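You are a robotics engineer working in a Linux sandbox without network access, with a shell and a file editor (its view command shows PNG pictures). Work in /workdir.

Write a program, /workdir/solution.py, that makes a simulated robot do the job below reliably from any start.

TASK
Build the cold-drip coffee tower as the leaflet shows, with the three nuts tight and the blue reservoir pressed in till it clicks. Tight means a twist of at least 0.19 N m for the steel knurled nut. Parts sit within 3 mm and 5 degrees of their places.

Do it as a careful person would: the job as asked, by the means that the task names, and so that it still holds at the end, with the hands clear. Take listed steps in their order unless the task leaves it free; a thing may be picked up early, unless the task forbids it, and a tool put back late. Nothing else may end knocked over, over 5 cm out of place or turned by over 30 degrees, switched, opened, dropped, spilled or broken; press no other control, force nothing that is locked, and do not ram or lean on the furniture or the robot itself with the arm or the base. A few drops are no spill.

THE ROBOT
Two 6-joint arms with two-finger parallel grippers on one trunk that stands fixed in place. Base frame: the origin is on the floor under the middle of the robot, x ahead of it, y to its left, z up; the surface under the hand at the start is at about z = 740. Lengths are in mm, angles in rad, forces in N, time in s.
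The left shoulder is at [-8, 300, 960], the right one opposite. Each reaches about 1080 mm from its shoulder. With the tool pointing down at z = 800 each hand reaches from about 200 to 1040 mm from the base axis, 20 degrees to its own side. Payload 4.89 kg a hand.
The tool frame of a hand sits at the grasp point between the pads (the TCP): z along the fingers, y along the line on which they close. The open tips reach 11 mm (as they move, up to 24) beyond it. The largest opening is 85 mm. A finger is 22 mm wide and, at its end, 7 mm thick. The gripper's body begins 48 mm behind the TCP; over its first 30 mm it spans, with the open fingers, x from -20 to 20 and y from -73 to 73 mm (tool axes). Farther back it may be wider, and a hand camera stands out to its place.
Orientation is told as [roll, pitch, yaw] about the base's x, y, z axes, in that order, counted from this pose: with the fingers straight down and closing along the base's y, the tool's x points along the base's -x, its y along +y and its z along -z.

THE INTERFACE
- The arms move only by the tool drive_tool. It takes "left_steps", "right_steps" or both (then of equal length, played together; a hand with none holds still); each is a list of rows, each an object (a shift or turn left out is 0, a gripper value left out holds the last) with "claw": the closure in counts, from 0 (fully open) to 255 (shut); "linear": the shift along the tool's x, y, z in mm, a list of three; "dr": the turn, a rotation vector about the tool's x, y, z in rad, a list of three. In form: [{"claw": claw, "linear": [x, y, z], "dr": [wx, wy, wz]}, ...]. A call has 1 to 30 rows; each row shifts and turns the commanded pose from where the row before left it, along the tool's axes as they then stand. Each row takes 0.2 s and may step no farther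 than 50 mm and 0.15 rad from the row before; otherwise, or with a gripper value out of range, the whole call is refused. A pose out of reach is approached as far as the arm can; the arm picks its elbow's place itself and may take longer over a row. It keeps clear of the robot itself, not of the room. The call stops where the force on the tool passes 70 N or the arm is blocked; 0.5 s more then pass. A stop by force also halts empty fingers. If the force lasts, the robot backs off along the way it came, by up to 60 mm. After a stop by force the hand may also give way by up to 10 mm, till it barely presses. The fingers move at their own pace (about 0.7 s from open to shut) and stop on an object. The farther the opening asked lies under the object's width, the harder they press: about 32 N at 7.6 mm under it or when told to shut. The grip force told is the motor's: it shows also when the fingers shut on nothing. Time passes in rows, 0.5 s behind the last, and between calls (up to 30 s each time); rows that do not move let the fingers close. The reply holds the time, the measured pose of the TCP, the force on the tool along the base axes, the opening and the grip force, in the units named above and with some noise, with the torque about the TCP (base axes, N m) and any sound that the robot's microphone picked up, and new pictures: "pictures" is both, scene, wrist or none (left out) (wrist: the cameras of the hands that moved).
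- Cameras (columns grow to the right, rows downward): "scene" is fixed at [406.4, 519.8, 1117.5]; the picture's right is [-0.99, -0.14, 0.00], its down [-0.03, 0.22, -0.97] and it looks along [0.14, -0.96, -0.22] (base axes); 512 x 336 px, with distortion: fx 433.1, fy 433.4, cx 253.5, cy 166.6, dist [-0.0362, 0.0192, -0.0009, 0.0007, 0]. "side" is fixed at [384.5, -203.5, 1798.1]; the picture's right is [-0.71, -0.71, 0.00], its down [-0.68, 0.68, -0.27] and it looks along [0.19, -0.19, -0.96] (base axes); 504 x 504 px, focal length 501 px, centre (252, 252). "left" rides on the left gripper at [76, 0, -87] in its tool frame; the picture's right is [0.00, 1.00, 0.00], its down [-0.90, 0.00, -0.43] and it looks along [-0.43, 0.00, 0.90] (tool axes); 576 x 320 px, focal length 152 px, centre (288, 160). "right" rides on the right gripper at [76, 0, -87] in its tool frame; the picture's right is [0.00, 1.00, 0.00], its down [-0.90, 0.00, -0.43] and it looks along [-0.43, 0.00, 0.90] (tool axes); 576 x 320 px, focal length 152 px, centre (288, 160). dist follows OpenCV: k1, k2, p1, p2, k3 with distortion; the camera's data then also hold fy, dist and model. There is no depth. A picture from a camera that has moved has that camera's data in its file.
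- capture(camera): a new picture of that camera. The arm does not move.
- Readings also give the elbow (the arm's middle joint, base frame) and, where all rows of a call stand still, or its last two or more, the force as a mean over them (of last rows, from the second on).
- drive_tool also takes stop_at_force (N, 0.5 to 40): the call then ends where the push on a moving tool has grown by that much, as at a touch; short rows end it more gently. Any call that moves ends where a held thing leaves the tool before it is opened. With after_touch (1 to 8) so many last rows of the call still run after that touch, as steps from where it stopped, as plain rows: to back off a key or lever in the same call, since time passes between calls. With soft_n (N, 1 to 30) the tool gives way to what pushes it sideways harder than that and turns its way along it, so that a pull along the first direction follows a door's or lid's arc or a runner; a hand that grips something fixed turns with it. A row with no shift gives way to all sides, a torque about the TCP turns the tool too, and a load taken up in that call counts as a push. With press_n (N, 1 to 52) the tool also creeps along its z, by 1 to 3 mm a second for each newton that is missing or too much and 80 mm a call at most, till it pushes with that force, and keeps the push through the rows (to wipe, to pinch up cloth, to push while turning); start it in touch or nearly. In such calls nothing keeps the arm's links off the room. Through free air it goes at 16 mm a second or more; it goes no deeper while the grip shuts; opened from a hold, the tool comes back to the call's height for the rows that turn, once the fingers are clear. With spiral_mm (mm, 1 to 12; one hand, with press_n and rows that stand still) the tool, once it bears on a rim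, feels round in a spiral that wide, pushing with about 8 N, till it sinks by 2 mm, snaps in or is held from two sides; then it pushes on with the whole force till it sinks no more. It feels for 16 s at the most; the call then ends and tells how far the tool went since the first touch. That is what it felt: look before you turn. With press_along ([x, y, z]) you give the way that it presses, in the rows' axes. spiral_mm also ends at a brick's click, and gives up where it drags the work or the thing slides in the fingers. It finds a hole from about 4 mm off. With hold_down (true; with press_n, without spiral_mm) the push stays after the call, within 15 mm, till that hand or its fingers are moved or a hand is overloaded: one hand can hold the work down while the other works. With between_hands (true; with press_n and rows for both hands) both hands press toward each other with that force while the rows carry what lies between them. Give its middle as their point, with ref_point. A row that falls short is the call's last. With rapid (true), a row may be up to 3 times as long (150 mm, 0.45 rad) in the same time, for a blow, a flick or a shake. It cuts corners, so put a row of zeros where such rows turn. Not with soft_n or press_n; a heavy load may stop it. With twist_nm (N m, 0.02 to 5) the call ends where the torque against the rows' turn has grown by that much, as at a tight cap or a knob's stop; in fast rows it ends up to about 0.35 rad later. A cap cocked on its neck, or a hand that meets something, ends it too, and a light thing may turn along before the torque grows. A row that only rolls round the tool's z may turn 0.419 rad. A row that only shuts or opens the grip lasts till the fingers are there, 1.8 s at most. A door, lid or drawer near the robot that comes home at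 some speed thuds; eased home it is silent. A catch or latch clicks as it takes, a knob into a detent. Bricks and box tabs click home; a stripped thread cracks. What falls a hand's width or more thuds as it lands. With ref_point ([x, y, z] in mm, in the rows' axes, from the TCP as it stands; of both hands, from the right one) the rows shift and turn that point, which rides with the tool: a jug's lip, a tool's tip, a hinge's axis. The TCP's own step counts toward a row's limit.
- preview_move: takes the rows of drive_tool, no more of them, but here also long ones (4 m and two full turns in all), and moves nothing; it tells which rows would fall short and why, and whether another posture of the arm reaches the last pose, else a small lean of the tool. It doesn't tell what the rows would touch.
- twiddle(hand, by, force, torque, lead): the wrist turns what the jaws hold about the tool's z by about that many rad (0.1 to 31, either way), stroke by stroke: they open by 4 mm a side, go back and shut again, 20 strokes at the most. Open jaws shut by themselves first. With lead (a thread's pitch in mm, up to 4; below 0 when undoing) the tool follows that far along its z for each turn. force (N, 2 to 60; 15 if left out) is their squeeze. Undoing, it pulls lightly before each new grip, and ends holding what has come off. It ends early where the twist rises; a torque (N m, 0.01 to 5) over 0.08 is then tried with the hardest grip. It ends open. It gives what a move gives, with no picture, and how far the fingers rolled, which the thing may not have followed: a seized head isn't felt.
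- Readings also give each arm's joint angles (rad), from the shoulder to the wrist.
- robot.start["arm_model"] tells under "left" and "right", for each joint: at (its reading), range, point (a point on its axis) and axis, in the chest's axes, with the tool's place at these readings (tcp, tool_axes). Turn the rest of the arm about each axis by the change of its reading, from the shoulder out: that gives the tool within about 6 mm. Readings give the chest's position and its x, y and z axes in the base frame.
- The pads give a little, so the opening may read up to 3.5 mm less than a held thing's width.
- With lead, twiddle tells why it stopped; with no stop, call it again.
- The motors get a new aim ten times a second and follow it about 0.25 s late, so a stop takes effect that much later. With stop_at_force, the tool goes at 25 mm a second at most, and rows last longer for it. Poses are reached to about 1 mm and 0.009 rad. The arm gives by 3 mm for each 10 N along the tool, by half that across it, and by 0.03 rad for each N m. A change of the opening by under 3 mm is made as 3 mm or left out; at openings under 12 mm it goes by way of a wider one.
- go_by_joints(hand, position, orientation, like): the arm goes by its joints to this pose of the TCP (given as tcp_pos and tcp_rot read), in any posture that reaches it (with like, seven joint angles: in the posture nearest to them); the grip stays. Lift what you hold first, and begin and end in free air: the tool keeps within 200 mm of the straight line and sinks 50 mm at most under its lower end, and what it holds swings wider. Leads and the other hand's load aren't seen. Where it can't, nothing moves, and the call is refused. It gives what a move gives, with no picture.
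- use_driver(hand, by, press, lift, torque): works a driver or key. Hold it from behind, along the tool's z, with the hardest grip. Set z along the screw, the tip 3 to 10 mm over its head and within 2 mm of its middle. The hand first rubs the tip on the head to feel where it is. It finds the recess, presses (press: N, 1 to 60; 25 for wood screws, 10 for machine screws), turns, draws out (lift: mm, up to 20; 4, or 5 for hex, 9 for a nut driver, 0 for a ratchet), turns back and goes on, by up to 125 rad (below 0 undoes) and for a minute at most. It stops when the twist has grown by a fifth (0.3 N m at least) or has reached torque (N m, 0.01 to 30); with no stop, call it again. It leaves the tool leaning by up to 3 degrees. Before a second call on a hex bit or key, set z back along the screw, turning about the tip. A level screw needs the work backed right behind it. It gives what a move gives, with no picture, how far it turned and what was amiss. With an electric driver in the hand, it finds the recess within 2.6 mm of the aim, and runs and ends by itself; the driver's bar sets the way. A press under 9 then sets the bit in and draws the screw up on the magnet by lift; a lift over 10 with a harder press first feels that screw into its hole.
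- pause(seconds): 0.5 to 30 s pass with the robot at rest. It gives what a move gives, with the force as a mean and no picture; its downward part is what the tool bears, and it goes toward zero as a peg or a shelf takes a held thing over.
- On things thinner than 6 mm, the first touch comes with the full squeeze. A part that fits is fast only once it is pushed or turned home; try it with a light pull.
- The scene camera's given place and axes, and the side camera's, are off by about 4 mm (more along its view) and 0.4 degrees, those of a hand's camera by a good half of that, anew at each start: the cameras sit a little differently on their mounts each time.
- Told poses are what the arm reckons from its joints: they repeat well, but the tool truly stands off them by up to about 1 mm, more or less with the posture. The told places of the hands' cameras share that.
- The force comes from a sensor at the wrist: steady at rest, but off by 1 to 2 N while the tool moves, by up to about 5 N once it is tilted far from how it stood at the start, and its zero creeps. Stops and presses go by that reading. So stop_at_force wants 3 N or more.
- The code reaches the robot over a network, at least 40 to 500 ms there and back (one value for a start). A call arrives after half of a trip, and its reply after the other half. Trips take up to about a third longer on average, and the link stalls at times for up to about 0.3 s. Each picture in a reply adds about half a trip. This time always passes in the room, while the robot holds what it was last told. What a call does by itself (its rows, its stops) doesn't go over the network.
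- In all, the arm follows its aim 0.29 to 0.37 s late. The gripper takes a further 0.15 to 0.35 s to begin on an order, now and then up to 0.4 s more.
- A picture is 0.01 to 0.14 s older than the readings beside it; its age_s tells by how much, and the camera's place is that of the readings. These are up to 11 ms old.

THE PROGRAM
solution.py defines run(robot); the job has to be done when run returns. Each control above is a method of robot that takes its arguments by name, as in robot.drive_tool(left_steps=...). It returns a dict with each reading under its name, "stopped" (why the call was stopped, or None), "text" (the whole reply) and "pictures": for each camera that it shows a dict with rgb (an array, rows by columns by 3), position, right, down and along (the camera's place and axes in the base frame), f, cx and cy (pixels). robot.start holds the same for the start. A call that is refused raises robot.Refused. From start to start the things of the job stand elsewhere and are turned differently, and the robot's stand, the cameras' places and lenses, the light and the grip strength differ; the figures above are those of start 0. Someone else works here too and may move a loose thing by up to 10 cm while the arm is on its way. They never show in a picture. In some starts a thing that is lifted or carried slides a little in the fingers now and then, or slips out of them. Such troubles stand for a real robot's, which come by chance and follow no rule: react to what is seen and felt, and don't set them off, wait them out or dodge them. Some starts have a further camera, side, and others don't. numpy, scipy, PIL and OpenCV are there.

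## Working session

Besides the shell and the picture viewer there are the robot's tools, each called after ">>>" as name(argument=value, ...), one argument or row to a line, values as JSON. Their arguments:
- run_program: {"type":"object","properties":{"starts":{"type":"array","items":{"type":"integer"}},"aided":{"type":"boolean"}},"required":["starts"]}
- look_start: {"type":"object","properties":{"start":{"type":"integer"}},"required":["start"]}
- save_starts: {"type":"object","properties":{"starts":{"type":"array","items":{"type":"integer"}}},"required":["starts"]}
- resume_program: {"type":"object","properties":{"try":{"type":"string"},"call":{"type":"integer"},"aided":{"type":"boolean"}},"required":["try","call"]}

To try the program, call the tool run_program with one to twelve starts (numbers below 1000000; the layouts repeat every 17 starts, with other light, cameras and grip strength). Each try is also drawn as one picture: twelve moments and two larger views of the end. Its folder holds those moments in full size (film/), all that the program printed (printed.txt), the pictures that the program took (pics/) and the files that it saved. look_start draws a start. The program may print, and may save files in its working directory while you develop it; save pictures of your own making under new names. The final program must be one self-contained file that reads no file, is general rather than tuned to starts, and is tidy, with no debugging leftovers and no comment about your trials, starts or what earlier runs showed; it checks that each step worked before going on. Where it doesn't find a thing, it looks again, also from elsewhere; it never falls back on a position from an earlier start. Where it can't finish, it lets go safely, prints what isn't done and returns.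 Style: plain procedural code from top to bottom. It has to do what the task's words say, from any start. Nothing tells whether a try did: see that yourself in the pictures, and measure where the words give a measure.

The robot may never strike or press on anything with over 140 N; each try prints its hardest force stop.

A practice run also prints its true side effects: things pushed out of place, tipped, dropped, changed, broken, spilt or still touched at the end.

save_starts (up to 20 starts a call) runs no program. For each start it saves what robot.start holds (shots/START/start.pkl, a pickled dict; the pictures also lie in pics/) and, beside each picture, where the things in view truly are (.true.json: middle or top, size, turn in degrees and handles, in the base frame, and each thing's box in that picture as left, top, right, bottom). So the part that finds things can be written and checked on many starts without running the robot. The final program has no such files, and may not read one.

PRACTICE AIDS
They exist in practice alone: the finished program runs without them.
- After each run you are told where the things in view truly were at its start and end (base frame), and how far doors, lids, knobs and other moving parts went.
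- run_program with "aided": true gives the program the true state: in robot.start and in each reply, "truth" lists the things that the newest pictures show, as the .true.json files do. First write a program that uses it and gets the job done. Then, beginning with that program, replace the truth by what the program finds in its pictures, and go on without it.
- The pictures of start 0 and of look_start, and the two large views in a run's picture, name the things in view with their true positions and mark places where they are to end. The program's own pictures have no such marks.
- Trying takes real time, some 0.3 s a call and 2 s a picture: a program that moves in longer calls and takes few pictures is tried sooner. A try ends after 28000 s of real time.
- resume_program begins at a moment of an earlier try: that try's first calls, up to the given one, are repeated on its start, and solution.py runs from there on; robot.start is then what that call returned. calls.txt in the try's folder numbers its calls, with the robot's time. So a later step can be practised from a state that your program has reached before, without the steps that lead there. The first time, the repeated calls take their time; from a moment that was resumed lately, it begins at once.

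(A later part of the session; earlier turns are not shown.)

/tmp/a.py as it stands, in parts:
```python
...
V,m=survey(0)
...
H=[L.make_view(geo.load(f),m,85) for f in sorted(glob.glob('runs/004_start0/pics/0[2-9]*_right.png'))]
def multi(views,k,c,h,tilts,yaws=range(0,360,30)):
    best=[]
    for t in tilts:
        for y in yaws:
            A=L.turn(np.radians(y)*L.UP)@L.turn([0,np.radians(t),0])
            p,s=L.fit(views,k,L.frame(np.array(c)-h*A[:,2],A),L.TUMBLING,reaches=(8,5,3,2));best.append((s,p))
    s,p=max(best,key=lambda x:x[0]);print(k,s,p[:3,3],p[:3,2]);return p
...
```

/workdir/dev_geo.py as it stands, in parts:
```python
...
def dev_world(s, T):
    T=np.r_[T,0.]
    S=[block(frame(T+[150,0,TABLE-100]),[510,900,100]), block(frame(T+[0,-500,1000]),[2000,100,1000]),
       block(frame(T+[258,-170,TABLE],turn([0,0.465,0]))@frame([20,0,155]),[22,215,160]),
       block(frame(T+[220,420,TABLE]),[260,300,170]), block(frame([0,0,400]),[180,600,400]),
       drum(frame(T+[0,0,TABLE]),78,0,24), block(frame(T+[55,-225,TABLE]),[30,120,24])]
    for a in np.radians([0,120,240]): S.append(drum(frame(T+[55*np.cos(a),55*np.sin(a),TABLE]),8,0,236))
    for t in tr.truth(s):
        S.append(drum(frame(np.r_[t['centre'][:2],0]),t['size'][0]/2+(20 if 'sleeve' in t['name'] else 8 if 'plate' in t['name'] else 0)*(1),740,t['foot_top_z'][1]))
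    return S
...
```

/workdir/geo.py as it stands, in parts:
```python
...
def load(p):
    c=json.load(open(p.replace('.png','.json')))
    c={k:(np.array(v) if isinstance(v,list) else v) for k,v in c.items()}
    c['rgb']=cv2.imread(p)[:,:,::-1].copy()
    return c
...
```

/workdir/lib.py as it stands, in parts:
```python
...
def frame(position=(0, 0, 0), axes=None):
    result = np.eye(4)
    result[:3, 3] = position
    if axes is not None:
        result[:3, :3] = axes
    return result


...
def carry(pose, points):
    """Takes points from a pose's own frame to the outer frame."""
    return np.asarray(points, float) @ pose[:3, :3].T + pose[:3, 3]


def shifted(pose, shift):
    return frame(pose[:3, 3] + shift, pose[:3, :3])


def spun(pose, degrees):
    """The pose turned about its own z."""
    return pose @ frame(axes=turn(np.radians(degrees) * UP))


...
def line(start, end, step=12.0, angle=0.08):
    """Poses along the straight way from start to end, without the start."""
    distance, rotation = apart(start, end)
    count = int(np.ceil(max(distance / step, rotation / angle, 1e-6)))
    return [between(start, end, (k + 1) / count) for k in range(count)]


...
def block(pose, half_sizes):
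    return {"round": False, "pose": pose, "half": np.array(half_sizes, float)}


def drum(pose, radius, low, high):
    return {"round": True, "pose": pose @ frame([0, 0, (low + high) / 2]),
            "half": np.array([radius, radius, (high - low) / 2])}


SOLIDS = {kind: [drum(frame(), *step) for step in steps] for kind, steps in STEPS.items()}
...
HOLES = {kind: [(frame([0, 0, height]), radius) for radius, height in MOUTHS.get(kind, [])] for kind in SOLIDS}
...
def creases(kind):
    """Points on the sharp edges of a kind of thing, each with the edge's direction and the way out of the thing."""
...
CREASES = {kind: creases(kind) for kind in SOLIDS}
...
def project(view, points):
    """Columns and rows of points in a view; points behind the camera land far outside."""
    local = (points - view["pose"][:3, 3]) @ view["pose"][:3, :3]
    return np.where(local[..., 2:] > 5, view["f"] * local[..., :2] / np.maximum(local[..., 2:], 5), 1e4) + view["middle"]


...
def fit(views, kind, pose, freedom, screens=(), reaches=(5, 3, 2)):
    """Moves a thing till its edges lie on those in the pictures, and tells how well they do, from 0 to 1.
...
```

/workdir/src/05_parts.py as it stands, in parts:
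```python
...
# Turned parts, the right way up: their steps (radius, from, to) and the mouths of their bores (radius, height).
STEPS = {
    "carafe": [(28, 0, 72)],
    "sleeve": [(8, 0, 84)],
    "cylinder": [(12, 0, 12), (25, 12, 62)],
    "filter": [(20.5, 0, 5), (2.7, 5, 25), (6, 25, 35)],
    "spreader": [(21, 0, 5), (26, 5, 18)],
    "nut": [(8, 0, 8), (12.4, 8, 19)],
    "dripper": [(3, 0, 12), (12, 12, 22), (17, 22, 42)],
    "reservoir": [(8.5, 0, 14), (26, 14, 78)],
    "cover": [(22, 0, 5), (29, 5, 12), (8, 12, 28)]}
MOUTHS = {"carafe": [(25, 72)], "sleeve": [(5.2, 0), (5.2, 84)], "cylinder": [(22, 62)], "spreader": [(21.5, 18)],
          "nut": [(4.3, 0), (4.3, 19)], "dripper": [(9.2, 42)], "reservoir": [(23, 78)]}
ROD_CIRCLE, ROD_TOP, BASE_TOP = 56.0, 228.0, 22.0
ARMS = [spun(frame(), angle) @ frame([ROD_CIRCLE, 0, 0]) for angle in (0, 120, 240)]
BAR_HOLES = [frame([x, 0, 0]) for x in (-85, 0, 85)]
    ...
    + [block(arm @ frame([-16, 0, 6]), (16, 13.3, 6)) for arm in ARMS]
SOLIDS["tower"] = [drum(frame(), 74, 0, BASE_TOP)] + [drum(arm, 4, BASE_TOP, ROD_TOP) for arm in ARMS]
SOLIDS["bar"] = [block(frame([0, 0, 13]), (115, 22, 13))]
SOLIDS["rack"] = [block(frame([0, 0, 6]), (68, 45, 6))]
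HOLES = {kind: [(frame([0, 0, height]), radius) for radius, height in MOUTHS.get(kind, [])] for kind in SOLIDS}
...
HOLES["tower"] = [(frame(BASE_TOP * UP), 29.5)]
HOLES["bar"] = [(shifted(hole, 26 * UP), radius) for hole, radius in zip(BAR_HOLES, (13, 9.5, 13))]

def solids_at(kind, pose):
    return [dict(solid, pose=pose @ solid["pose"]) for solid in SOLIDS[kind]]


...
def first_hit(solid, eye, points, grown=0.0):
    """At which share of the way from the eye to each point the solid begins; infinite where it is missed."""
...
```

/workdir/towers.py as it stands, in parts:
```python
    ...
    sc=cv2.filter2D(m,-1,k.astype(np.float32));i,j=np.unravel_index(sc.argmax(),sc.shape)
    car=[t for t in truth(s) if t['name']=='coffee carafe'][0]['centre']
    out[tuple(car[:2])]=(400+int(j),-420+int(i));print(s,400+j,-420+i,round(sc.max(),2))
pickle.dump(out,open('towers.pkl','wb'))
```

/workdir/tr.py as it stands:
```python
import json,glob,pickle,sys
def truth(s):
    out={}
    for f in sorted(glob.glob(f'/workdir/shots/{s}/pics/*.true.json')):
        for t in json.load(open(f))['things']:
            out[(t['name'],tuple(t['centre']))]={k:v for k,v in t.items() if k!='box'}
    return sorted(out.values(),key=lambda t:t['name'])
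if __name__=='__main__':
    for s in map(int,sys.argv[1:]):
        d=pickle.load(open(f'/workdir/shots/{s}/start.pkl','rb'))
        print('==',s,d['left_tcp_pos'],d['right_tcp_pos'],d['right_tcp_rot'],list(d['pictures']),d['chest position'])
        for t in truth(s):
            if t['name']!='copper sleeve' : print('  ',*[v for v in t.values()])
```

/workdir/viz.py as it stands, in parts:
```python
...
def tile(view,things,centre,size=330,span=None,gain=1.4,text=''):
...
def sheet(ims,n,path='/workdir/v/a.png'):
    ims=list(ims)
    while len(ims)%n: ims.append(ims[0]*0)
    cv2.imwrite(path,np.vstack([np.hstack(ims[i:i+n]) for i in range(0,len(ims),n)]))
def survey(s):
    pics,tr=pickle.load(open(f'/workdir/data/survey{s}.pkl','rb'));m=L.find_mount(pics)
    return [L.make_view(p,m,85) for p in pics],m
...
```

View /workdir/v/a.png

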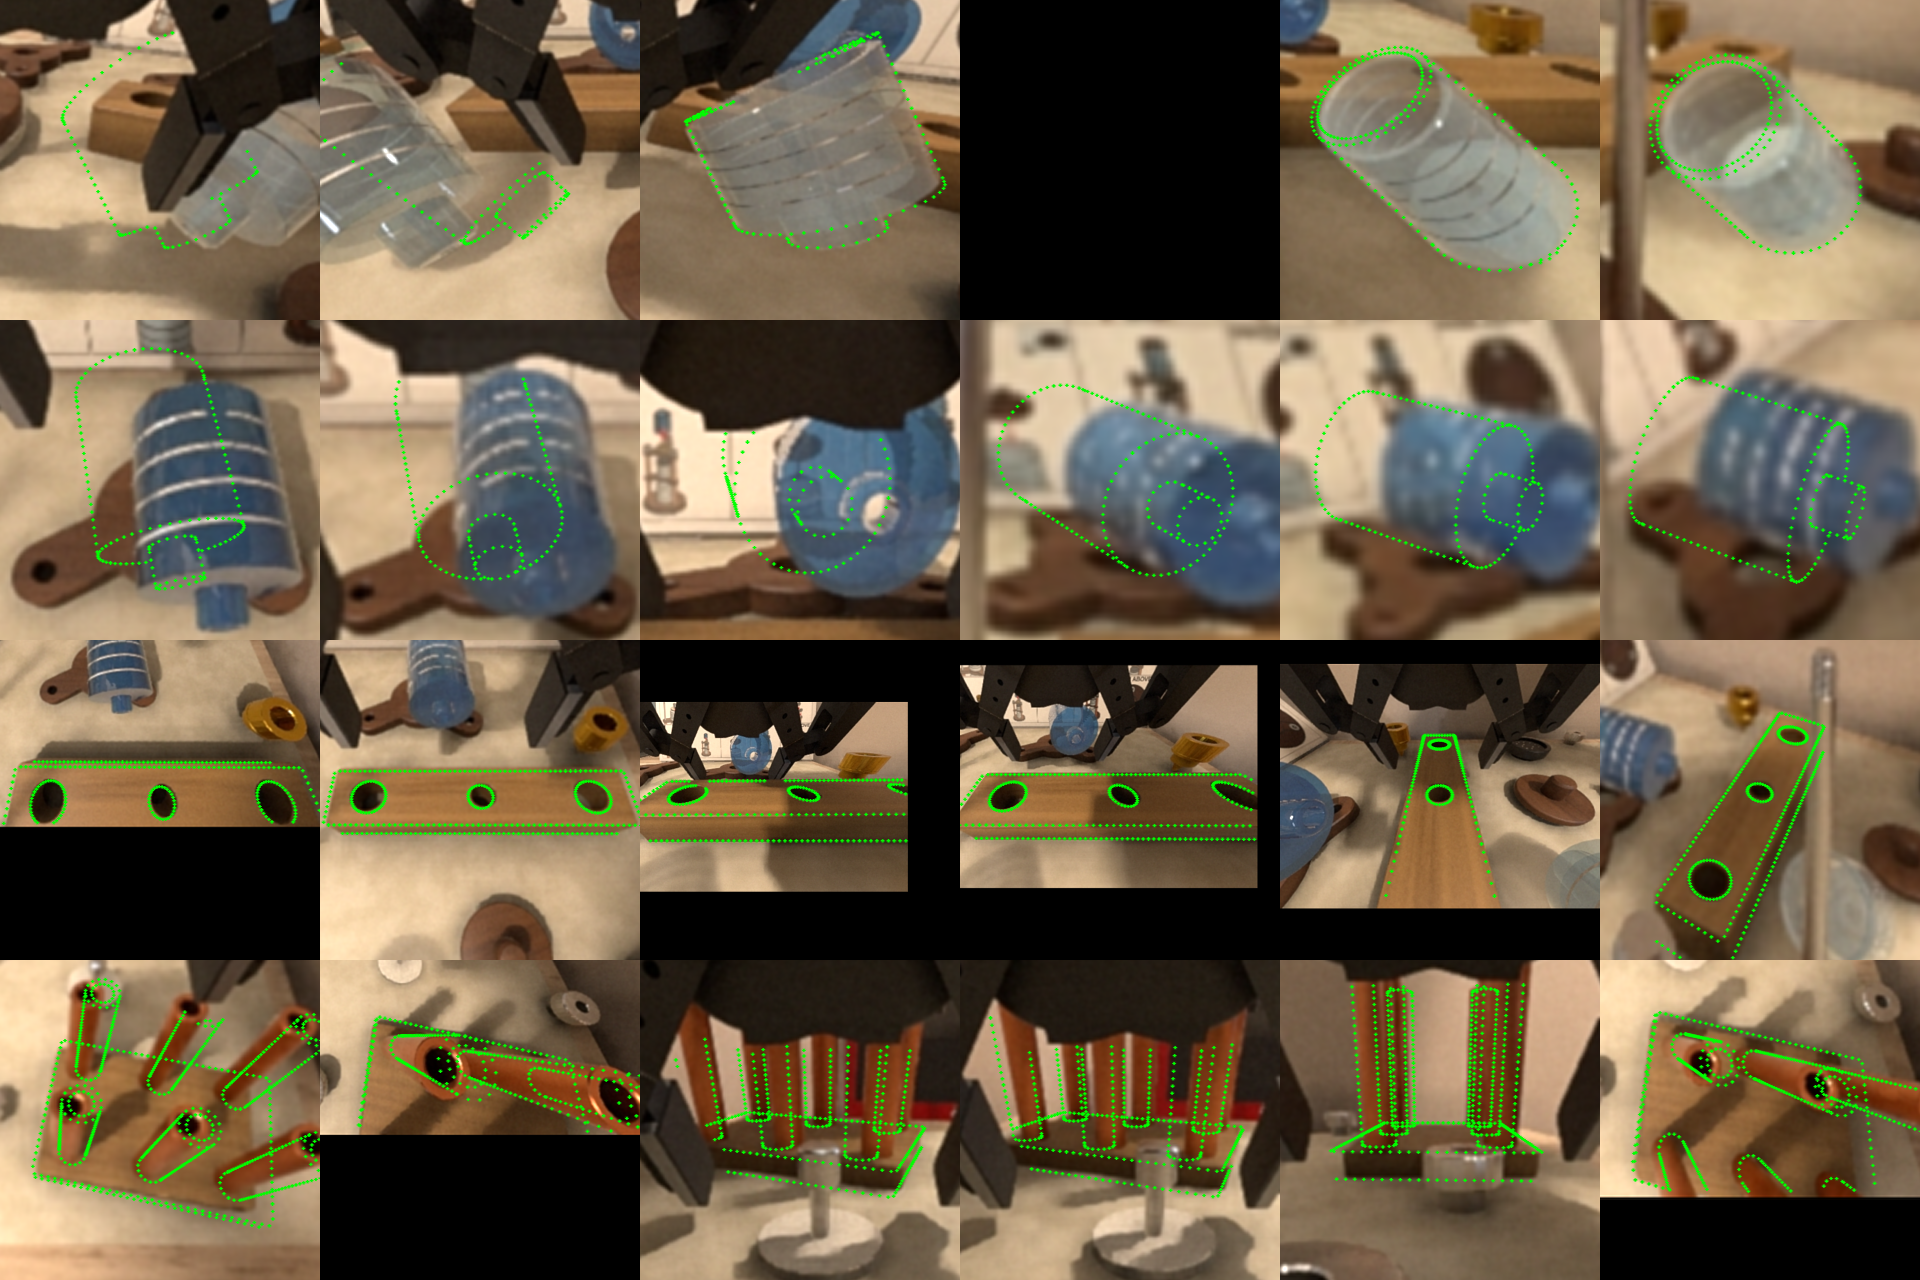

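```bash
cd /workdir && cat > /tmp/b.py <<'EOF'
exec(open('/tmp/a.py').read().split('ims=[]')[0])
def setshape(k,steps,mouths):
    L.SOLIDS[k]=[L.drum(L.frame(),*s) for s in steps];L.HOLES[k]=[(L.frame([0,0,h]),r) for r,h in mouths];L.CREASES[k]=L.creases(k)
def tune(k,make,x,views,p,free,steps=(2,1,.5,.25)):
    x=np.array(x,float)
    def ev(x,p):
        make(x);return L.fit(views,k,p,free,reaches=(3,2))
    p,b=ev(x,p)
    for st in steps:
        for rep in range(2):
          for i in range(len(x)):
            for d in (-st,st):
                y=x.copy();y[i]+=d;q,s=ev(y,p)
                if s>b: x,p,b=y,q,s
    make(x);print(k,x,round(b,3),p[:3,3],p[:3,2]);return p
ims=[]
W=V+H+[G[i] for i in (19,20,35,36,30,24,18,32)]
p=multi(W,'reservoir',(792,-486,778),40,[90],[-15,0,15])
p=tune('reservoir',lambda x:setshape('reservoir',[(x[0],0,x[1]),(x[2],x[1],x[3])],[(23,x[3])]),[8.5,14,26,78],W,p,L.TUMBLING,(4,2,1,.5,.25))
for v in (H[6],H[5],G[19],G[35],G[36],G[30]): ims.append(tile(v,[('reservoir',p)],L.carry(p,[0,0,39]),size=320,span=60)[::-1,::-1])
W=[G[i] for i in (22,35,36,33,21,32,30,24)]
p=multi(W,'cylinder',(614,-453,768),31,[50,70])
p=tune('cylinder',lambda x:setshape('cylinder',[(x[0],0,x[1]),(25,x[1],62)],[(x[2],62)]),[12,12,22],W,p,L.TUMBLING)
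for i in (21,22,35,36): ims.append(tile(G[i],[('cylinder',p)],L.carry(p,[0,0,31]),size=320,span=60)[::-1,::-1])
W=[G[i] for i in (5,6,7,12)]
p=multi(W,'cylinder',(614,-490,768),31,[50,70])
for i in (5,12): ims.append(tile(G[i],[('cylinder',p)],L.carry(p,[0,0,31]),size=320,span=60)[::-1,::-1])
def rack(x):
    L.SOLIDS['rack']=[L.block(L.frame([0,0,x[2]/2]),(x[0],x[1],x[2]/2))];L.CREASES['rack']=L.creases('rack')
p=L.spun(L.frame([396.8,-557.3,740]),80.5)
p=tune('rack',rack,[62,42,12],V+H+[G[i] for i in (9,10,25,26,27)],p,L.SLIDING*.2)
for v in (H[-1],H[3],G[9],G[26],G[25],V[6]): ims.append(tile(v,[('rack',p)]+[('sleeve',L.shifted(p@q,12*L.UP)) for q in L.RACK_PEGS],L.carry(p,[0,0,20]),size=320,span=95)[::-1,::-1])
sheet(ims,6)
def bar(x):
    L.SOLIDS['bar']=[L.block(L.frame([0,0,x[2]/2]),(x[0],x[1],x[2]/2))];L.HOLES['bar']=[(L.frame([a,0,x[2]]),r) for a,r in ((-x[3],x[4]),(0,x[5]),(x[3],x[6]))];L.CREASES['bar']=L.creases('bar')
tune('bar',bar,[115,22,26,85,13,9.5,13],V+H+[G[i] for i in (19,20,23,24,21)],L.spun(L.frame([687.15,-518.3,740]),90),L.SLIDING,(1,.5,.25))
def tower(x):
    L.SOLIDS['tower']=[L.drum(L.frame(),x[0],0,x[1])]+[L.drum(L.spun(L.frame(),a)@L.frame([x[2],0,0]),x[3],x[1],x[4]) for a in (0,120,240)];L.HOLES['tower']=[(L.frame([0,0,x[1]]),x[5])];L.CREASES['tower']=L.creases('tower')
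tune('tower',tower,[74,22,56,4,228,29.5],V+G[29:],L.frame([633.01,-295.67,740]),L.SLIDING,(1,.5,.25))
tune('cover',lambda x:setshape('cover',[(x[0],0,x[1]),(29,x[1],x[2]),(x[3],x[2],28)],[]),[22,5,12,8],[G[i] for i in (3,11,12,13,15,23,24,9,10)],L.frame([586.1,-531,740]),L.SLIDING,(1,.5,.25))
tune('spreader',lambda x:setshape('spreader',[(x[0],0,x[1]),(26,x[1],18)],[(x[2],18)]),[21,5,21.5],[G[i] for i in (3,11,12,13,14,15,23,24,9,10)],L.frame([557.6,-623,740]),L.SLIDING,(1,.5,.25))
tune('dripper',lambda x:setshape('dripper',[(3,0,x[0]),(x[1],x[0],x[2]),(17,x[2],42)],[(x[3],42)]),[10,12,22,9.2],[G[i] for i in (16,17,18,19,20)]+H,L.frame([744.7,-621.2,740]),L.SLIDING,(1,.5,.25))
tune('nut',lambda x:setshape('nut',[(x[0],0,x[1]),(x[2],x[1],x[3])],[(x[4],x[3])]),[8,8,12.4,19,4.3],[G[i] for i in (6,7,8)]+H,L.frame([444.6,-380.6,740]),L.SLIDING,(1,.5,.25))
tune('filter',lambda x:setshape('filter',[(x[0],0,x[1]),(2.7,x[1],x[2]),(x[3],x[2],35)],[]),[20.5,5,25,6],[G[i] for i in (9,10,26,27,8,11)]+H,L.frame([502.2,-530.6,740]),L.SLIDING,(1,.5,.25))
EOF
python3 /tmp/b.py
```

```text
reservoir 0.4568134930448661 [ 748.53 -489.99  780.24] [ 1.    0.09 -0.01]
reservoir [ 7.5  12.5  27.75 77.75] 0.608 [ 749.74 -490.51  780.25] [ 1.    0.09 -0.01]
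cylinder 0.3417490308983808 [ 606.82 -473.84  749.11] [0.26 0.7  0.67]
cylinder [ 9.75 15.5  25.  ] 0.552 [ 607.9  -475.36  747.67] [0.18 0.71 0.68]
cylinder 0.28559989676252634 [ 613.19 -521.26  759.34] [-0.01  0.97  0.26]
rack [62.25 42.25 11.75] 0.57 [ 396.27 -557.73  740.  ] [0. 0. 1.]
bar [112.25  23.75  25.75  85.    12.25   6.5   12.5 ] 0.729 [ 688.05 -517.5   740.  ] [0. 0. 1.]
tower [ 74.5   20.5   56.25   3.75 225.75  29.75] 0.633 [ 633.24 -295.36  740.  ] [0. 0. 1.]
cover [21.   7.  11.5  8. ] 0.503 [ 585.92 -531.43  740.  ] [0. 0. 1.]
spreader [18.    6.75 21.  ] 0.529 [ 557.68 -622.5   740.  ] [0. 0. 1.]
dripper [ 8.5 11.  25.   8.7] 0.513 [ 744.57 -619.82  740.  ] [0. 0. 1.]
nut [ 8.    9.   12.15 19.    4.05] 0.547 [ 444.67 -380.9   740.  ] [0. 0. 1.]
filter [20.25  6.25 24.5   5.75] 0.55 [ 502.46 -530.47  740.  ] [0. 0. 1.]
```

View /workdir/v/a.png

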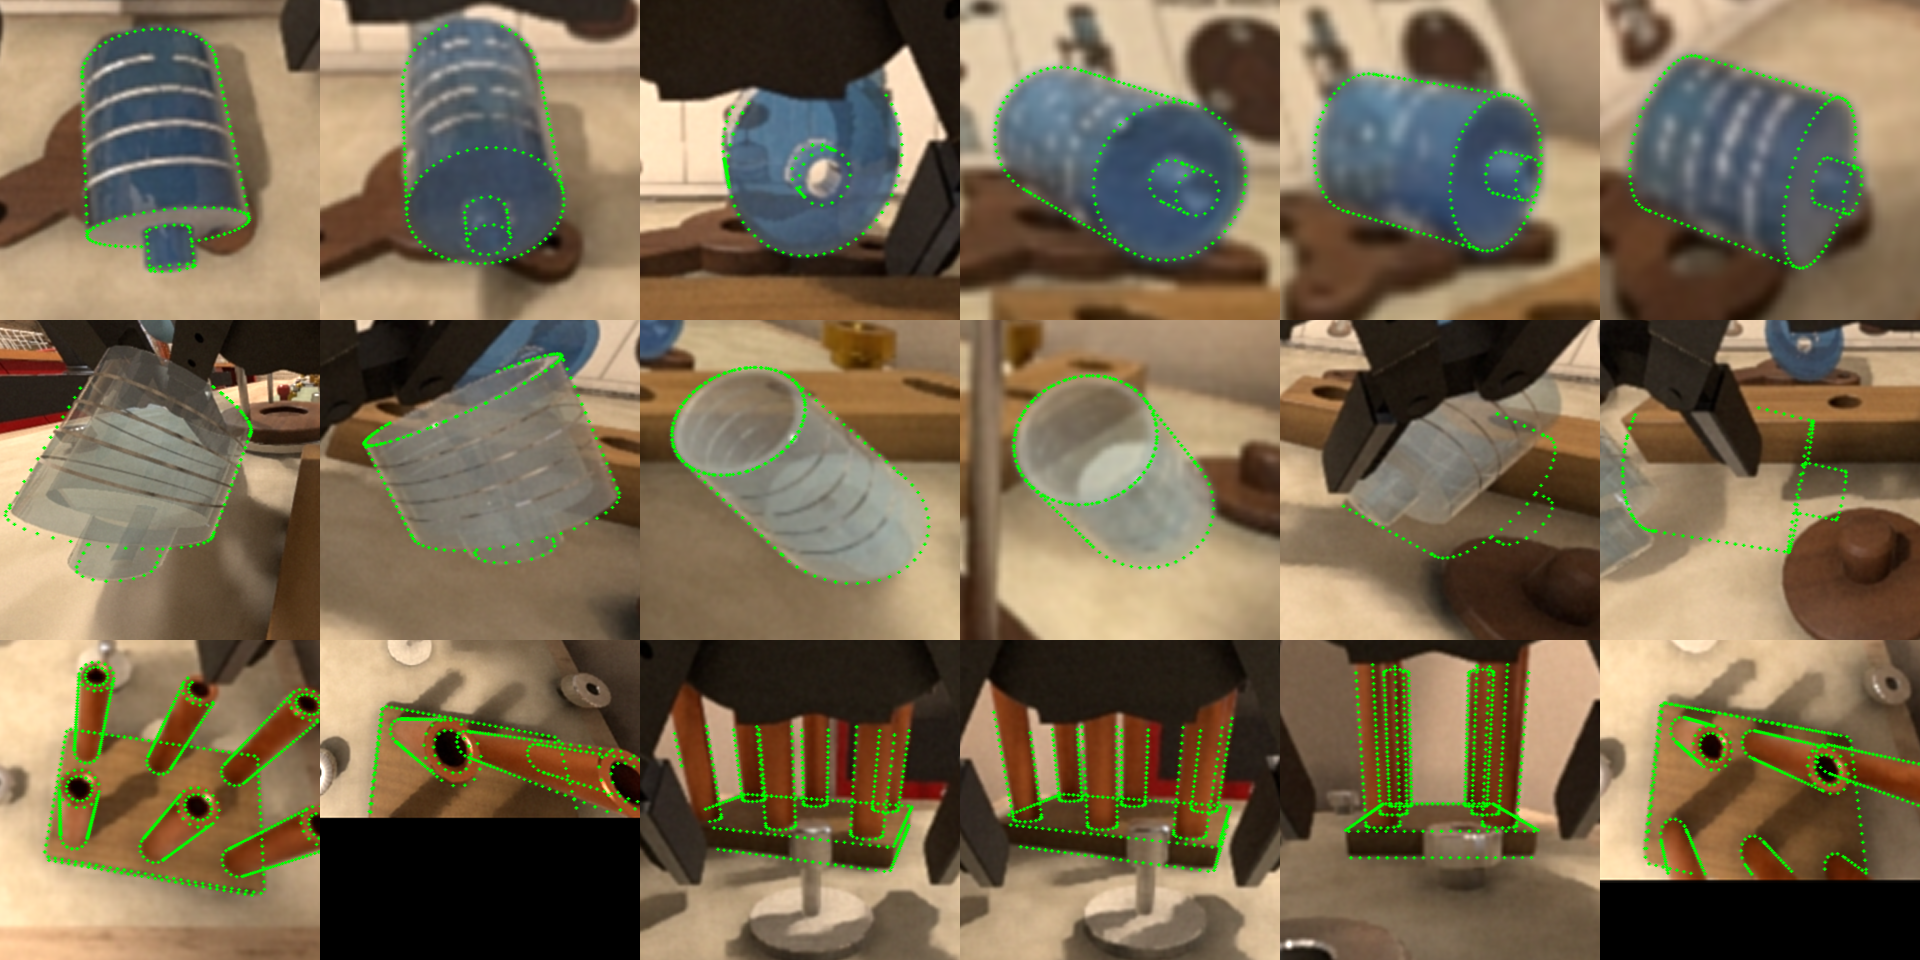

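```bash
cd /workdir && python3 - <<'EOF'
s=open('src/05_parts.py').read()
a=s.index('STEPS = {');b=s.index('ARMS = ')
s=s[:a]+'''STEPS = {
    "carafe": [(28, 0, 72)],
    "sleeve": [(8, 0, 84)],
    "cylinder": [(11.5, 0, 14), (25, 14, 62)],
    "filter": [(20.3, 0, 6), (2.7, 6, 25), (5.8, 25, 35)],
    "spreader": [(20, 0, 6), (26, 6, 18)],
    "nut": [(8, 0, 9), (12.2, 9, 19)],
    "dripper": [(3, 0, 9), (11.5, 9, 22), (17, 22, 42)],
    "reservoir": [(8, 0, 12), (28, 12, 78)],
    "cover": [(22, 0, 6), (29, 6, 12), (8, 12, 28)]}
MOUTHS = {"carafe": [(25, 72)], "sleeve": [(5.2, 0), (5.2, 84)], "cylinder": [(22, 62)], "spreader": [(21, 18)],
          "nut": [(4.1, 0), (4.1, 19)], "dripper": [(8.8, 42)], "reservoir": [(25, 78)]}
ROD_CIRCLE, ROD_TOP, BASE_TOP = 56.1, 226.0, 20.5
'''+s[b:]
s=s.replace('drum(frame(), 74, 0','drum(frame(), 74.5, 0').replace('(115, 22, 13)','(112.5, 24, 13)').replace('(68, 45, 6)','(62.3, 42.3, 6)').replace('(13, 9.5, 13)','(12.5, 8.8, 12.5)').replace('29.5)]','29.7)]')
open('src/05_parts.py','w').write(s)
EOF
./mk; cat > label.py <<'EOF'
from viz import *
import tr
K={'coffee carafe':'carafe','copper sleeve':'sleeve','three-armed plate':'plate','grounds cylinder':'cylinder','white stone filter':'filter','black drip spreader':'spreader','brass dripper':'dripper','walnut reservoir cover':'cover','steel knurled nut':'nut'}
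def truth_things(T):
    out=[]
    for t in T:
        k=K.get(t['name'])
        if k is None or t['tilt']>5: continue
        p=L.spun(L.frame([*t['centre'][:2],t['foot_top_z'][0]]),t['yaw']+90)
        if k=='plate': p=p@L.frame([-14,0,0])
        out.append((k,p))
    return out
def ids(view,things,grow=0):
    h,w=view['open'].shape;u,v=np.meshgrid(np.arange(w),np.arange(h))
    P=L.carry(view['pose'],np.stack([(u-view['middle'][0])/view['f'],(v-view['middle'][1])/view['f'],0*u+1],-1))
    eye=view['pose'][:3,3];best=np.full((h,w),np.inf);I=np.full((h,w),-1)
    for i,(k,p) in enumerate(things):
        uv=L.project(view,L.carry(p,L.CREASES[k][:,0]));uv=uv[uv[:,0]<5000]
        if not len(uv): continue
        a=np.clip(uv.min(0)-5,0,[w,h]).astype(int);b=np.clip(uv.max(0)+5,0,[w,h]).astype(int);sl=np.s_[a[1]:b[1],a[0]:b[0]]
        for s in L.solids_at(k,p):
            d=L.first_hit(s,eye,P[sl],grow);m=d<best[sl];best[sl][m]=d[m];I[sl][m]=i
    ground=eye+(P-eye)*((740-eye[2])/np.minimum((P-eye)[...,2:],-1e-3))
    return I,ground
if __name__=='__main__':
    TW=pickle.load(open('towers.pkl','rb'));R={}
    for s in range(17):
        V,m=survey(s);T=tr.truth(s)
        car=[t for t in T if 'carafe' in t['name']][0]['centre']
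        tw=TW[min(TW,key=lambda k:np.hypot(k[0]-car[0],k[1]-car[1]))]
        tw,sc=L.fit(V,'tower',L.frame([tw[0],tw[1],740]),L.SLIDING,reaches=(8,5,3,2))
        bar,sb=L.fit(V,'bar',L.spun(L.shifted(tw,[55,-222,0]),90),L.SLIDING,reaches=(8,5,3,2))
        th=[('tower',tw),('bar',bar)];txt=''
        for k,p in truth_things(T):
            q,c=L.fit(V,k,p,L.SLIDING);th.append((k,q));txt+=f" {k[:3]}{np.round(q[:2,3]-p[:2,3],1)}{c:.2f}" if k!='sleeve' else ''
        print(s,tw[:2,3],round(np.degrees(np.arctan2(tw[1,0],tw[0,0])),1),round(sc,2),'bar',bar[:2,3]-tw[:2,3],round(sb,2),txt.replace('  ',' '))
        R[s]=th
    pickle.dump(R,open('labels.pkl','wb'))
EOF
python3 label.py
```

```text
0 [ 633.44 -295.52] -0.0 0.63 bar [  54.45 -222.16] 0.74  spr[-0.4 0.1]0.52 dri[-0.7 -0.3]0.51 car[0.9 0. ]0.41 cyl[-0.1 -0.8]0.31 nut[-0.6 -0.7]0.52 nut[-0.3 -0.5]0.61 pla[-0.4 -1.9]0.70 pla[ 0.1 -1.2]0.55 cov[ 0. -0.6]0.65 fil[-0.6 -0.8]0.59
1 [ 533.4  -195.33] -0.0 0.68 bar [  54.96 -222.34] 0.81  spr[ 0.5 -0. ]0.60 dri[ 0.3 -1.4]0.61 car[ 0.6 -0.8]0.48 cyl[ 1.7 -1.2]0.41 nut[-0.3 -0. ]0.63 nut[-0.3 -0.4]0.66 pla[-0.3 -0.8]0.78 pla[-0. -0.8]0.61 cov[ 0.5 -0.6]0.74 fil[-0.2 -0.1]0.67
2 [ 733.07 -244.43] 0.2 0.51 bar [  54.69 -221.55] 0.54  spr[0.4 2.5]0.39 car[-0.  0.6]0.33 cyl[0.6 0.5]0.31 nut[-0.5 2.7]0.37 nut[-0.1 1.8]0.40 pla[-1.4 -0.9]0.52 pla[-1.8 1.3]0.52 cov[-0.5 0.9]0.49 fil[0.4 0.8]0.49
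3 [ 733.83 -194.53] 0.2 0.5 bar [  51.5  -220.01] 0.13  spr[ 1.6 -0.5]0.37 dri[ 3.5 -1.3]0.38 car[ 1.7 -0.6]0.28 cyl[1. 0.4]0.30 nut[ 1.8 -0.8]0.44 nut[1.5 0.3]0.44 pla[ 1.1 -0.4]0.55 pla[1.9 0.1]0.47 cov[ 2. -0.4]0.53 fil[ 0.4 -0.8]0.43
4 [ 533.85 -194.89] 0.1 0.69 bar [  55.41 -222.13] 0.79  spr[ 1.3 -0.1]0.61 dri[1.6 0.3]0.59 car[0.7 0. ]0.46 cyl[ 2.5 -1.8]0.43 nut[ 1.3 -0.2]0.69 nut[ 0.9 -0.4]0.66 pla[ 0.5 -0.5]0.78 pla[0.6 0.2]0.78 cov[1.3 0.3]0.68 fil[ 1.4 -0.5]0.65
5 [ 784.22 -193.59] -0.1 0.59 bar [  54.77 -222.63] 0.72  spr[0.2 0.9]0.53 dri[0.4 0.8]0.50 car[1.1 0.8]0.39 cyl[ 2.7 -0.3]0.38 nut[0.8 1.2]0.57 nut[1. 1.4]0.56 pla[1.7 0.8]0.68 pla[0.5 0. ]0.65 cov[0.1 0.7]0.67 fil[1.5 1.5]0.60
6 [ 732.57 -195.28] 0.1 0.56 bar [  46.23 -230.25] 0.45  spr[-0.3 0.7]0.42 dri[-0.8 0.1]0.48 car[ 0.1 -0.5]0.34 cyl[-0.8 -0.7]0.30 nut[-1.7 1.1]0.43 nut[-0.4 0.2]0.54 pla[-1.2 -0.6]0.59 pla[-1.4 0. ]0.47 cov[-0.8 -0.5]0.58 fil[-0.1 -0.6]0.53
7 [ 633.72 -295.13] 0.0 0.68 bar [  55.05 -221.91] 0.78  spr[0.8 0.3]0.55 dri[1.4 0.3]0.57 car[ 1.2 -0.5]0.46 cyl[1.4 0.2]0.41 nut[0.8 0.1]0.65 nut[ 0.4 -0. ]0.61 pla[ 0.1 -0.5]0.73 pla[ 0.1 -0.3]0.76 cov[ 1. -0.1]0.70 fil[0.8 0.2]0.69
8 [ 632.41 -295.05] 0.0 0.51 bar [  55.69 -221.91] 0.61  spr[0.3 0.2]0.35 dri[ 1.7 -1.1]0.42 car[ 0.1 -0.5]0.28 cyl[ 1.1 -0.6]0.28 nut[-0.5 -0.1]0.51 nut[-0.3 0.1]0.46 pla[-1.2 -0.9]0.56 pla[-1.  0.7]0.56 cov[-0.4 0.7]0.48 fil[-0.4 -0.3]0.47
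9 [ 534.66 -194.7 ] -0.1 0.6 bar [  54.86 -223.01] 0.68  spr[ 0.7 -1.3]0.56 dri[ 1.8 -0.6]0.60 car[1. 0.3]0.38 cyl[ 1.6 -1.1]0.28 nut[ 1.1 -0.5]0.57 nut[ 1.7 -1. ]0.54 pla[2.8 0.2]0.70 pla[ 2.6 -1.1]0.71 cov[1.5 0.1]0.67 fil[1.5 0.6]0.62
10 [ 732.57 -244.25] 0.2 0.65 bar [  59.06 -226.79] 0.25  spr[-1.4 0. ]0.55 dri[-0.8 -0.2]0.61 car[-0.1 0.4]0.42 cyl[-1.  0.8]0.38 nut[-1.1 0.2]0.67 nut[-1.2 1.3]0.52 pla[-1.  0.2]0.72 pla[-0.6 1.2]0.73 cov[-0.  1.1]0.66 fil[-0.5 0.9]0.67
11 [ 633.43 -194.59] 0.1 0.69 bar [  56.56 -229.26] 0.5  spr[0.3 0.2]0.65 dri[ 1.3 -0.1]0.63 car[0.4 0.4]0.49 cyl[ 0.9 -1. ]0.38 nut[ 1.5 -0.2]0.62 nut[0.8 0.3]0.63 pla[0.4 0.4]0.77 pla[1. 0.4]0.73 cov[ 0.3 -0.5]0.73 fil[0.4 0.6]0.70
12 [ 733.04 -194.17] 0.1 0.66 bar [  55.32 -222.13] 0.79  spr[0.4 1.1]0.58 dri[0.5 0.5]0.63 car[ 0.1 -0. ]0.51 cyl[-0.  0.8]0.38 nut[-0.5 1.2]0.58 nut[0.1 0.5]0.66 pla[ 0.3 -0.2]0.75 pla[-0.4 0.5]0.76 cov[0.4 0.7]0.70 fil[0.1 0.1]0.66
13 [ 533.76 -295.32] -0.0 0.72 bar [  54.98 -222.08] 0.81  spr[ 0.5 -0.5]0.66 dri[ 0.3 -0.4]0.66 car[ 2.2 -2.3]0.43 cyl[ 0.9 -0.8]0.47 nut[ 0.4 -0.8]0.68 nut[ 1.1 -0.1]0.61 pla[ 0.7 -0.8]0.75 pla[ 0.4 -0.5]0.80 cov[ 1.1 -0.4]0.73 fil[ 0.7 -0.9]0.71
14 [ 583.17 -245.51] -0.0 0.68 bar [  55.26 -222.04] 0.77  spr[-0.1 -1.1]0.60 dri[ 1.1 -1.3]0.59 car[0.2 0.1]0.49 cyl[-0.1 -0.8]0.36 nut[-0.2 0.2]0.57 nut[-0.2 -0.6]0.62 pla[-0.2 -1.4]0.70 pla[-0. -0.4]0.64 cov[ 0.3 -0.5]0.69 fil[ 0. -0.8]0.67
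15 [ 732.59 -194.13] 0.1 0.61 bar [  54.8  -221.71] 0.67  spr[-0.7 2.2]0.50 dri[-0.2 2.4]0.52 car[-0.4 0.8]0.43 cyl[0.5 0.3]0.35 nut[-0.8 2.4]0.54 nut[-0.4 1.4]0.55 pla[-1.8 -0.5]0.64 pla[-2.  0.9]0.63 cov[-0.8 1.8]0.60 fil[-0.3 1.2]0.58
16 [ 582.92 -245.31] -0.1 0.69 bar [  57.09 -227.84] 0.5  spr[-1.8 0. ]0.58 dri[-1.4 -0.5]0.59 car[-0.2 -1. ]0.41 cyl[ 0.4 -0.7]0.41 nut[-0.1 -0.5]0.68 nut[-0.8 0.6]0.67 pla[-0.7 -1.6]0.75 pla[-2. -0.5]0.77 cov[-0.8 -0.1]0.71 fil[-0.6 0.1]0.72
```

```bash
cd /workdir && cat > col.py <<'EOF'
from label import *
R=pickle.load(open('labels.pkl','rb'));D={}
rng=np.random.default_rng(0)
for s in range(17):
    V,m=survey(s);th=R[s];tw=th[0][1][:3,3];out={}
    for v in V:
        I,g=ids(v,th,-1.5);J,_=ids(v,th,5);rel=g-tw
        ok=v['open']>0
        mat=ok&(J<0)&(rel[...,0]>-300)&(rel[...,0]<240)&(rel[...,1]>-370)&(rel[...,1]<85)
        out.setdefault('mat',[]).append(v['rgb'][mat][::7])
        tab=ok&(J<0)&(rel[...,0]>-300)&(rel[...,0]<-100)&(rel[...,1]>130)&(rel[...,1]<300)
        out.setdefault('table',[]).append(v['rgb'][tab][::7])
        for i,(k,p) in enumerate(th):
            if k=='bar' and s in (3,6,10,11,16): continue
            out.setdefault(k,[]).append(v['rgb'][ok&(I==i)])
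        b=ok&(v['rgb'][...,2]>1.25*v['rgb'][...,0])&(rel[...,1]<90)&(rel[...,0]<300)&(rel[...,0]>-300)&(rel[...,1]>-420)&(v['rgb'][...,2]>40)
        out.setdefault('blue',[]).append(v['rgb'][cv2.erode(cv2.morphologyEx(b.astype('u1'),cv2.MORPH_CLOSE,np.ones((5,5))),np.ones((3,3)))>0])
    print(s,[np.median(a,0).round().tolist() for a in out['mat'][::3]],np.percentile(np.concatenate(out['mat']),[10,50,90],axis=0).round().tolist())
    D[s]={k:np.concatenate(a) for k,a in out.items()}
pickle.dump(D,open('cols.pkl','wb'))
EOF
python3 col.py; cat > plotc.py <<'EOF'
import pickle,numpy as np,cv2
D=pickle.load(open('/workdir/cols.pkl','rb'))
def feat(c,w):
    l=np.log((c+4)/(w+4));return np.c_[l[:,0]-l[:,1],l[:,1]-l[:,2],l.mean(1)]
ks=list(D[0]);ims=[]
for k in ks:
    F=np.concatenate([feat(D[s][k][np.random.permutation(len(D[s][k]))[:2500]],np.median(D[s]['mat'],0)) for s in D])
    row=[]
    for (a,ra),(b,rb) in (((0,(-.8,1.0)),(1,(-.8,1.6))),((0,(-.8,1)),(2,(-2.5,.6)))):
        H=np.histogram2d(F[:,b],F[:,a],bins=(300,230),range=(rb,ra))[0][::-1];im=cv2.applyColorMap((np.log1p(H)/np.log1p(H.max())*255).astype('u1'),cv2.COLORMAP_INFERNO)
        for x in np.arange(-.8,1.1,.2): u=int((x-ra[0])/(ra[1]-ra[0])*230);cv2.line(im,(u,0),(u,300),(0,160,0) if abs(x)<.01 else (50,50,50),1)
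        for y in np.arange(-2.4,2,.4): u=300-int((y-rb[0])/(rb[1]-rb[0])*300);cv2.line(im,(0,u),(230,u),(0,160,0) if abs(y)<.01 else (50,50,50),1)
        row.append(im)
    im=np.hstack(row);cv2.putText(im,k,(3,14),0,.5,(255,255,255),1);ims.append(im)
    print(k,np.median(F,0).round(2),(np.percentile(F,84,axis=0)/2-np.percentile(F,16,axis=0)/2).round(3))
while len(ims)%4: ims.append(ims[0]*0)
cv2.imwrite('/workdir/v/a.png',np.vstack([np.hstack(ims[i:i+4]) for i in range(0,len(ims),4)]))
EOF
python3 plotc.py
```

```text
0 [[175.0, 151.0, 119.0], [154.0, 131.0, 103.0], [181.0, 157.0, 124.0], [163.0, 140.0, 110.0]] [[104.0, 84.0, 64.0], [163.0, 140.0, 110.0], [196.0, 173.0, 139.0]]
1 [[189.0, 159.0, 121.0], [181.0, 152.0, 116.0], [173.0, 146.0, 112.0], [204.0, 172.0, 131.0]] [[119.0, 98.0, 73.0], [182.0, 154.0, 117.0], [218.0, 189.0, 148.0]]
2 [[188.0, 159.0, 125.0], [135.0, 112.0, 87.0], [177.0, 151.0, 119.0], [164.0, 138.0, 108.0]] [[109.0, 86.0, 71.0], [163.0, 136.0, 107.0], [191.0, 164.0, 131.0]]
3 [[168.0, 142.0, 110.0], [147.0, 122.0, 94.0], [170.0, 144.0, 112.0], [167.0, 141.0, 109.0]] [[106.0, 80.0, 54.0], [160.0, 135.0, 104.0], [188.0, 162.0, 126.0]]
4 [[139.0, 114.0, 88.0], [137.0, 113.0, 86.0], [150.0, 125.0, 97.0], [158.0, 130.0, 100.0]] [[92.0, 75.0, 57.0], [150.0, 124.0, 95.0], [182.0, 153.0, 120.0]]
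5 [[153.0, 153.0, 132.0], [145.0, 145.0, 125.0], [170.0, 171.0, 148.0], [142.0, 142.0, 122.0]] [[103.0, 99.0, 84.0], [147.0, 148.0, 127.0], [175.0, 178.0, 155.0]]
6 [[167.0, 138.0, 104.0], [157.0, 129.0, 97.0], [178.0, 148.0, 112.0], [172.0, 141.0, 107.0]] [[112.0, 87.0, 67.0], [165.0, 135.0, 102.0], [192.0, 162.0, 124.0]]
7 [[198.0, 166.0, 125.0], [153.0, 126.0, 95.0], [184.0, 155.0, 118.0], [178.0, 149.0, 112.0]] [[109.0, 87.0, 65.0], [176.0, 147.0, 111.0], [206.0, 177.0, 137.0]]
8 [[184.0, 153.0, 117.0], [146.0, 119.0, 91.0], [175.0, 145.0, 111.0], [177.0, 146.0, 111.0]] [[104.0, 79.0, 58.0], [167.0, 138.0, 105.0], [194.0, 164.0, 127.0]]
9 [[142.0, 118.0, 94.0], [126.0, 104.0, 82.0], [151.0, 126.0, 101.0], [153.0, 127.0, 101.0]] [[87.0, 70.0, 56.0], [148.0, 122.0, 98.0], [176.0, 149.0, 122.0]]
10 [[168.0, 140.0, 108.0], [169.0, 139.0, 106.0], [178.0, 149.0, 114.0], [175.0, 145.0, 112.0]] [[105.0, 80.0, 63.0], [170.0, 141.0, 108.0], [198.0, 168.0, 131.0]]
11 [[191.0, 158.0, 118.0], [166.0, 135.0, 100.0], [185.0, 154.0, 115.0], [182.0, 150.0, 111.0]] [[122.0, 93.0, 72.0], [183.0, 151.0, 113.0], [213.0, 180.0, 137.0]]
12 [[168.0, 139.0, 105.0], [147.0, 120.0, 91.0], [173.0, 144.0, 109.0], [173.0, 143.0, 108.0]] [[108.0, 83.0, 65.0], [161.0, 133.0, 100.0], [190.0, 161.0, 123.0]]
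13 [[163.0, 134.0, 103.0], [138.0, 114.0, 88.0], [144.0, 119.0, 92.0], [152.0, 126.0, 97.0]] [[82.0, 66.0, 50.0], [146.0, 121.0, 93.0], [170.0, 142.0, 111.0]]
14 [[160.0, 131.0, 98.0], [143.0, 116.0, 87.0], [167.0, 137.0, 103.0], [145.0, 119.0, 88.0]] [[108.0, 84.0, 63.0], [157.0, 128.0, 96.0], [187.0, 156.0, 119.0]]
15 [[178.0, 146.0, 110.0], [174.0, 139.0, 105.0], [186.0, 152.0, 116.0], [174.0, 141.0, 106.0]] [[124.0, 96.0, 74.0], [178.0, 145.0, 110.0], [200.0, 166.0, 128.0]]
16 [[173.0, 147.0, 111.0], [180.0, 151.0, 114.0], [189.0, 161.0, 123.0], [196.0, 166.0, 126.0]] [[112.0, 88.0, 76.0], [184.0, 155.0, 118.0], [211.0, 182.0, 142.0]]
mat [-0. -0.  0.] [0.018 0.018 0.204]
table [0.07 0.04 0.06] [0.02  0.015 0.091]
tower [ 0.21  0.07 -0.73] [0.097 0.077 0.228]Traceback (most recent call last):
  File "/workdir/plotc.py", line 7, in <module>
    F=np.concatenate([feat(D[s][k][np.random.permutation(len(D[s][k]))[:2500]],np.median(D[s]['mat'],0)) for s in D])
                           ~~~~^^^
KeyError: 'bar'
```

View /workdir/v/a.png

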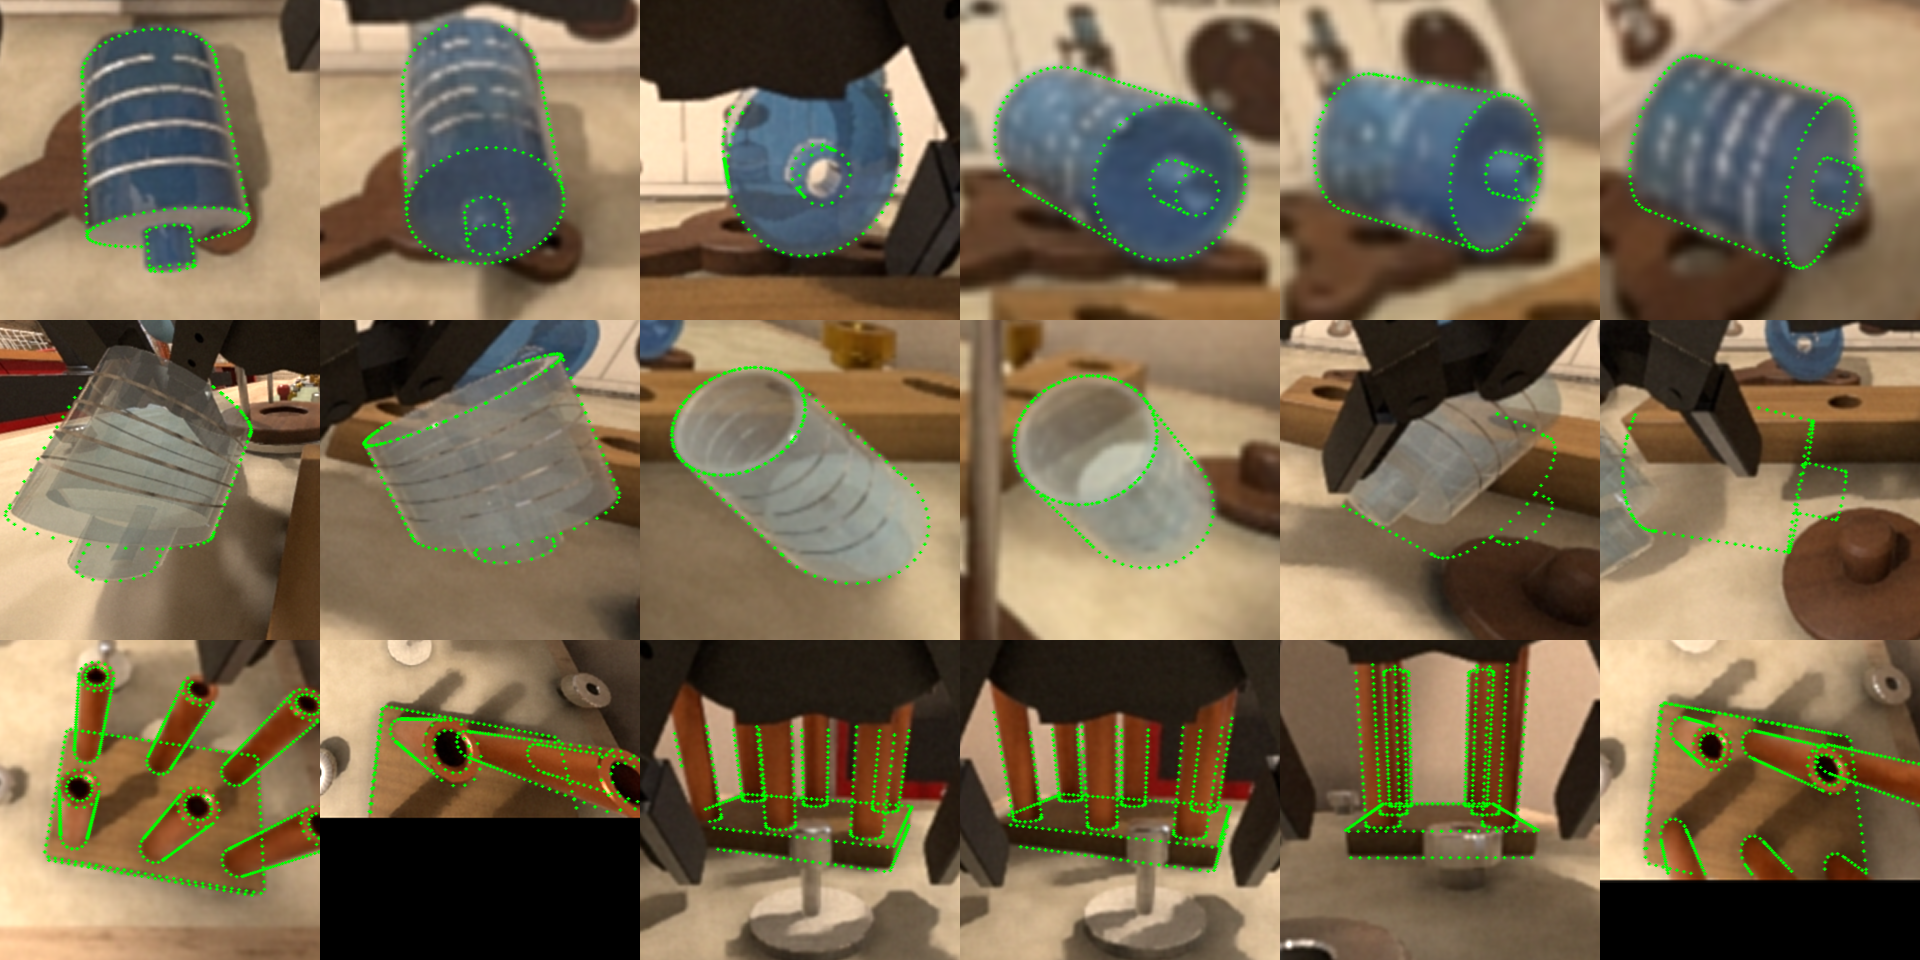

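```bash
cd /workdir && sed -i 's/for s in D\])/for s in D if k in D[s]])/' plotc.py && python3 plotc.py
```

```text
mat [-0. -0.  0.] [0.018 0.018 0.206]
table [0.07 0.04 0.06] [0.02  0.015 0.091]
tower [ 0.21  0.07 -0.72] [0.1   0.077 0.227]
bar [ 0.2   0.3  -0.57] [0.023 0.056 0.235]
spreader [ 0.02 -0.07 -1.32] [0.046 0.066 0.357]
dripper [ 0.27  1.05 -1.03] [0.118 0.412 0.494]
carafe [-0.06 -0.06 -0.24] [0.028 0.029 0.123]
sleeve [ 0.6   0.6  -1.21] [0.142 0.294 0.409]
cylinder [-0.08 -0.09 -0.32] [0.025 0.035 0.147]
nut [ 0.01 -0.05 -0.38] [0.042 0.062 0.303]
plate [ 0.25  0.14 -0.92] [0.065 0.074 0.177]
cover [ 0.27  0.16 -0.94] [0.063 0.095 0.234]
filter [-0.03 -0.07  0.1 ] [0.021 0.02  0.251]
blue [-0.31 -0.4  -0.75] [0.074 0.054 0.139]
```

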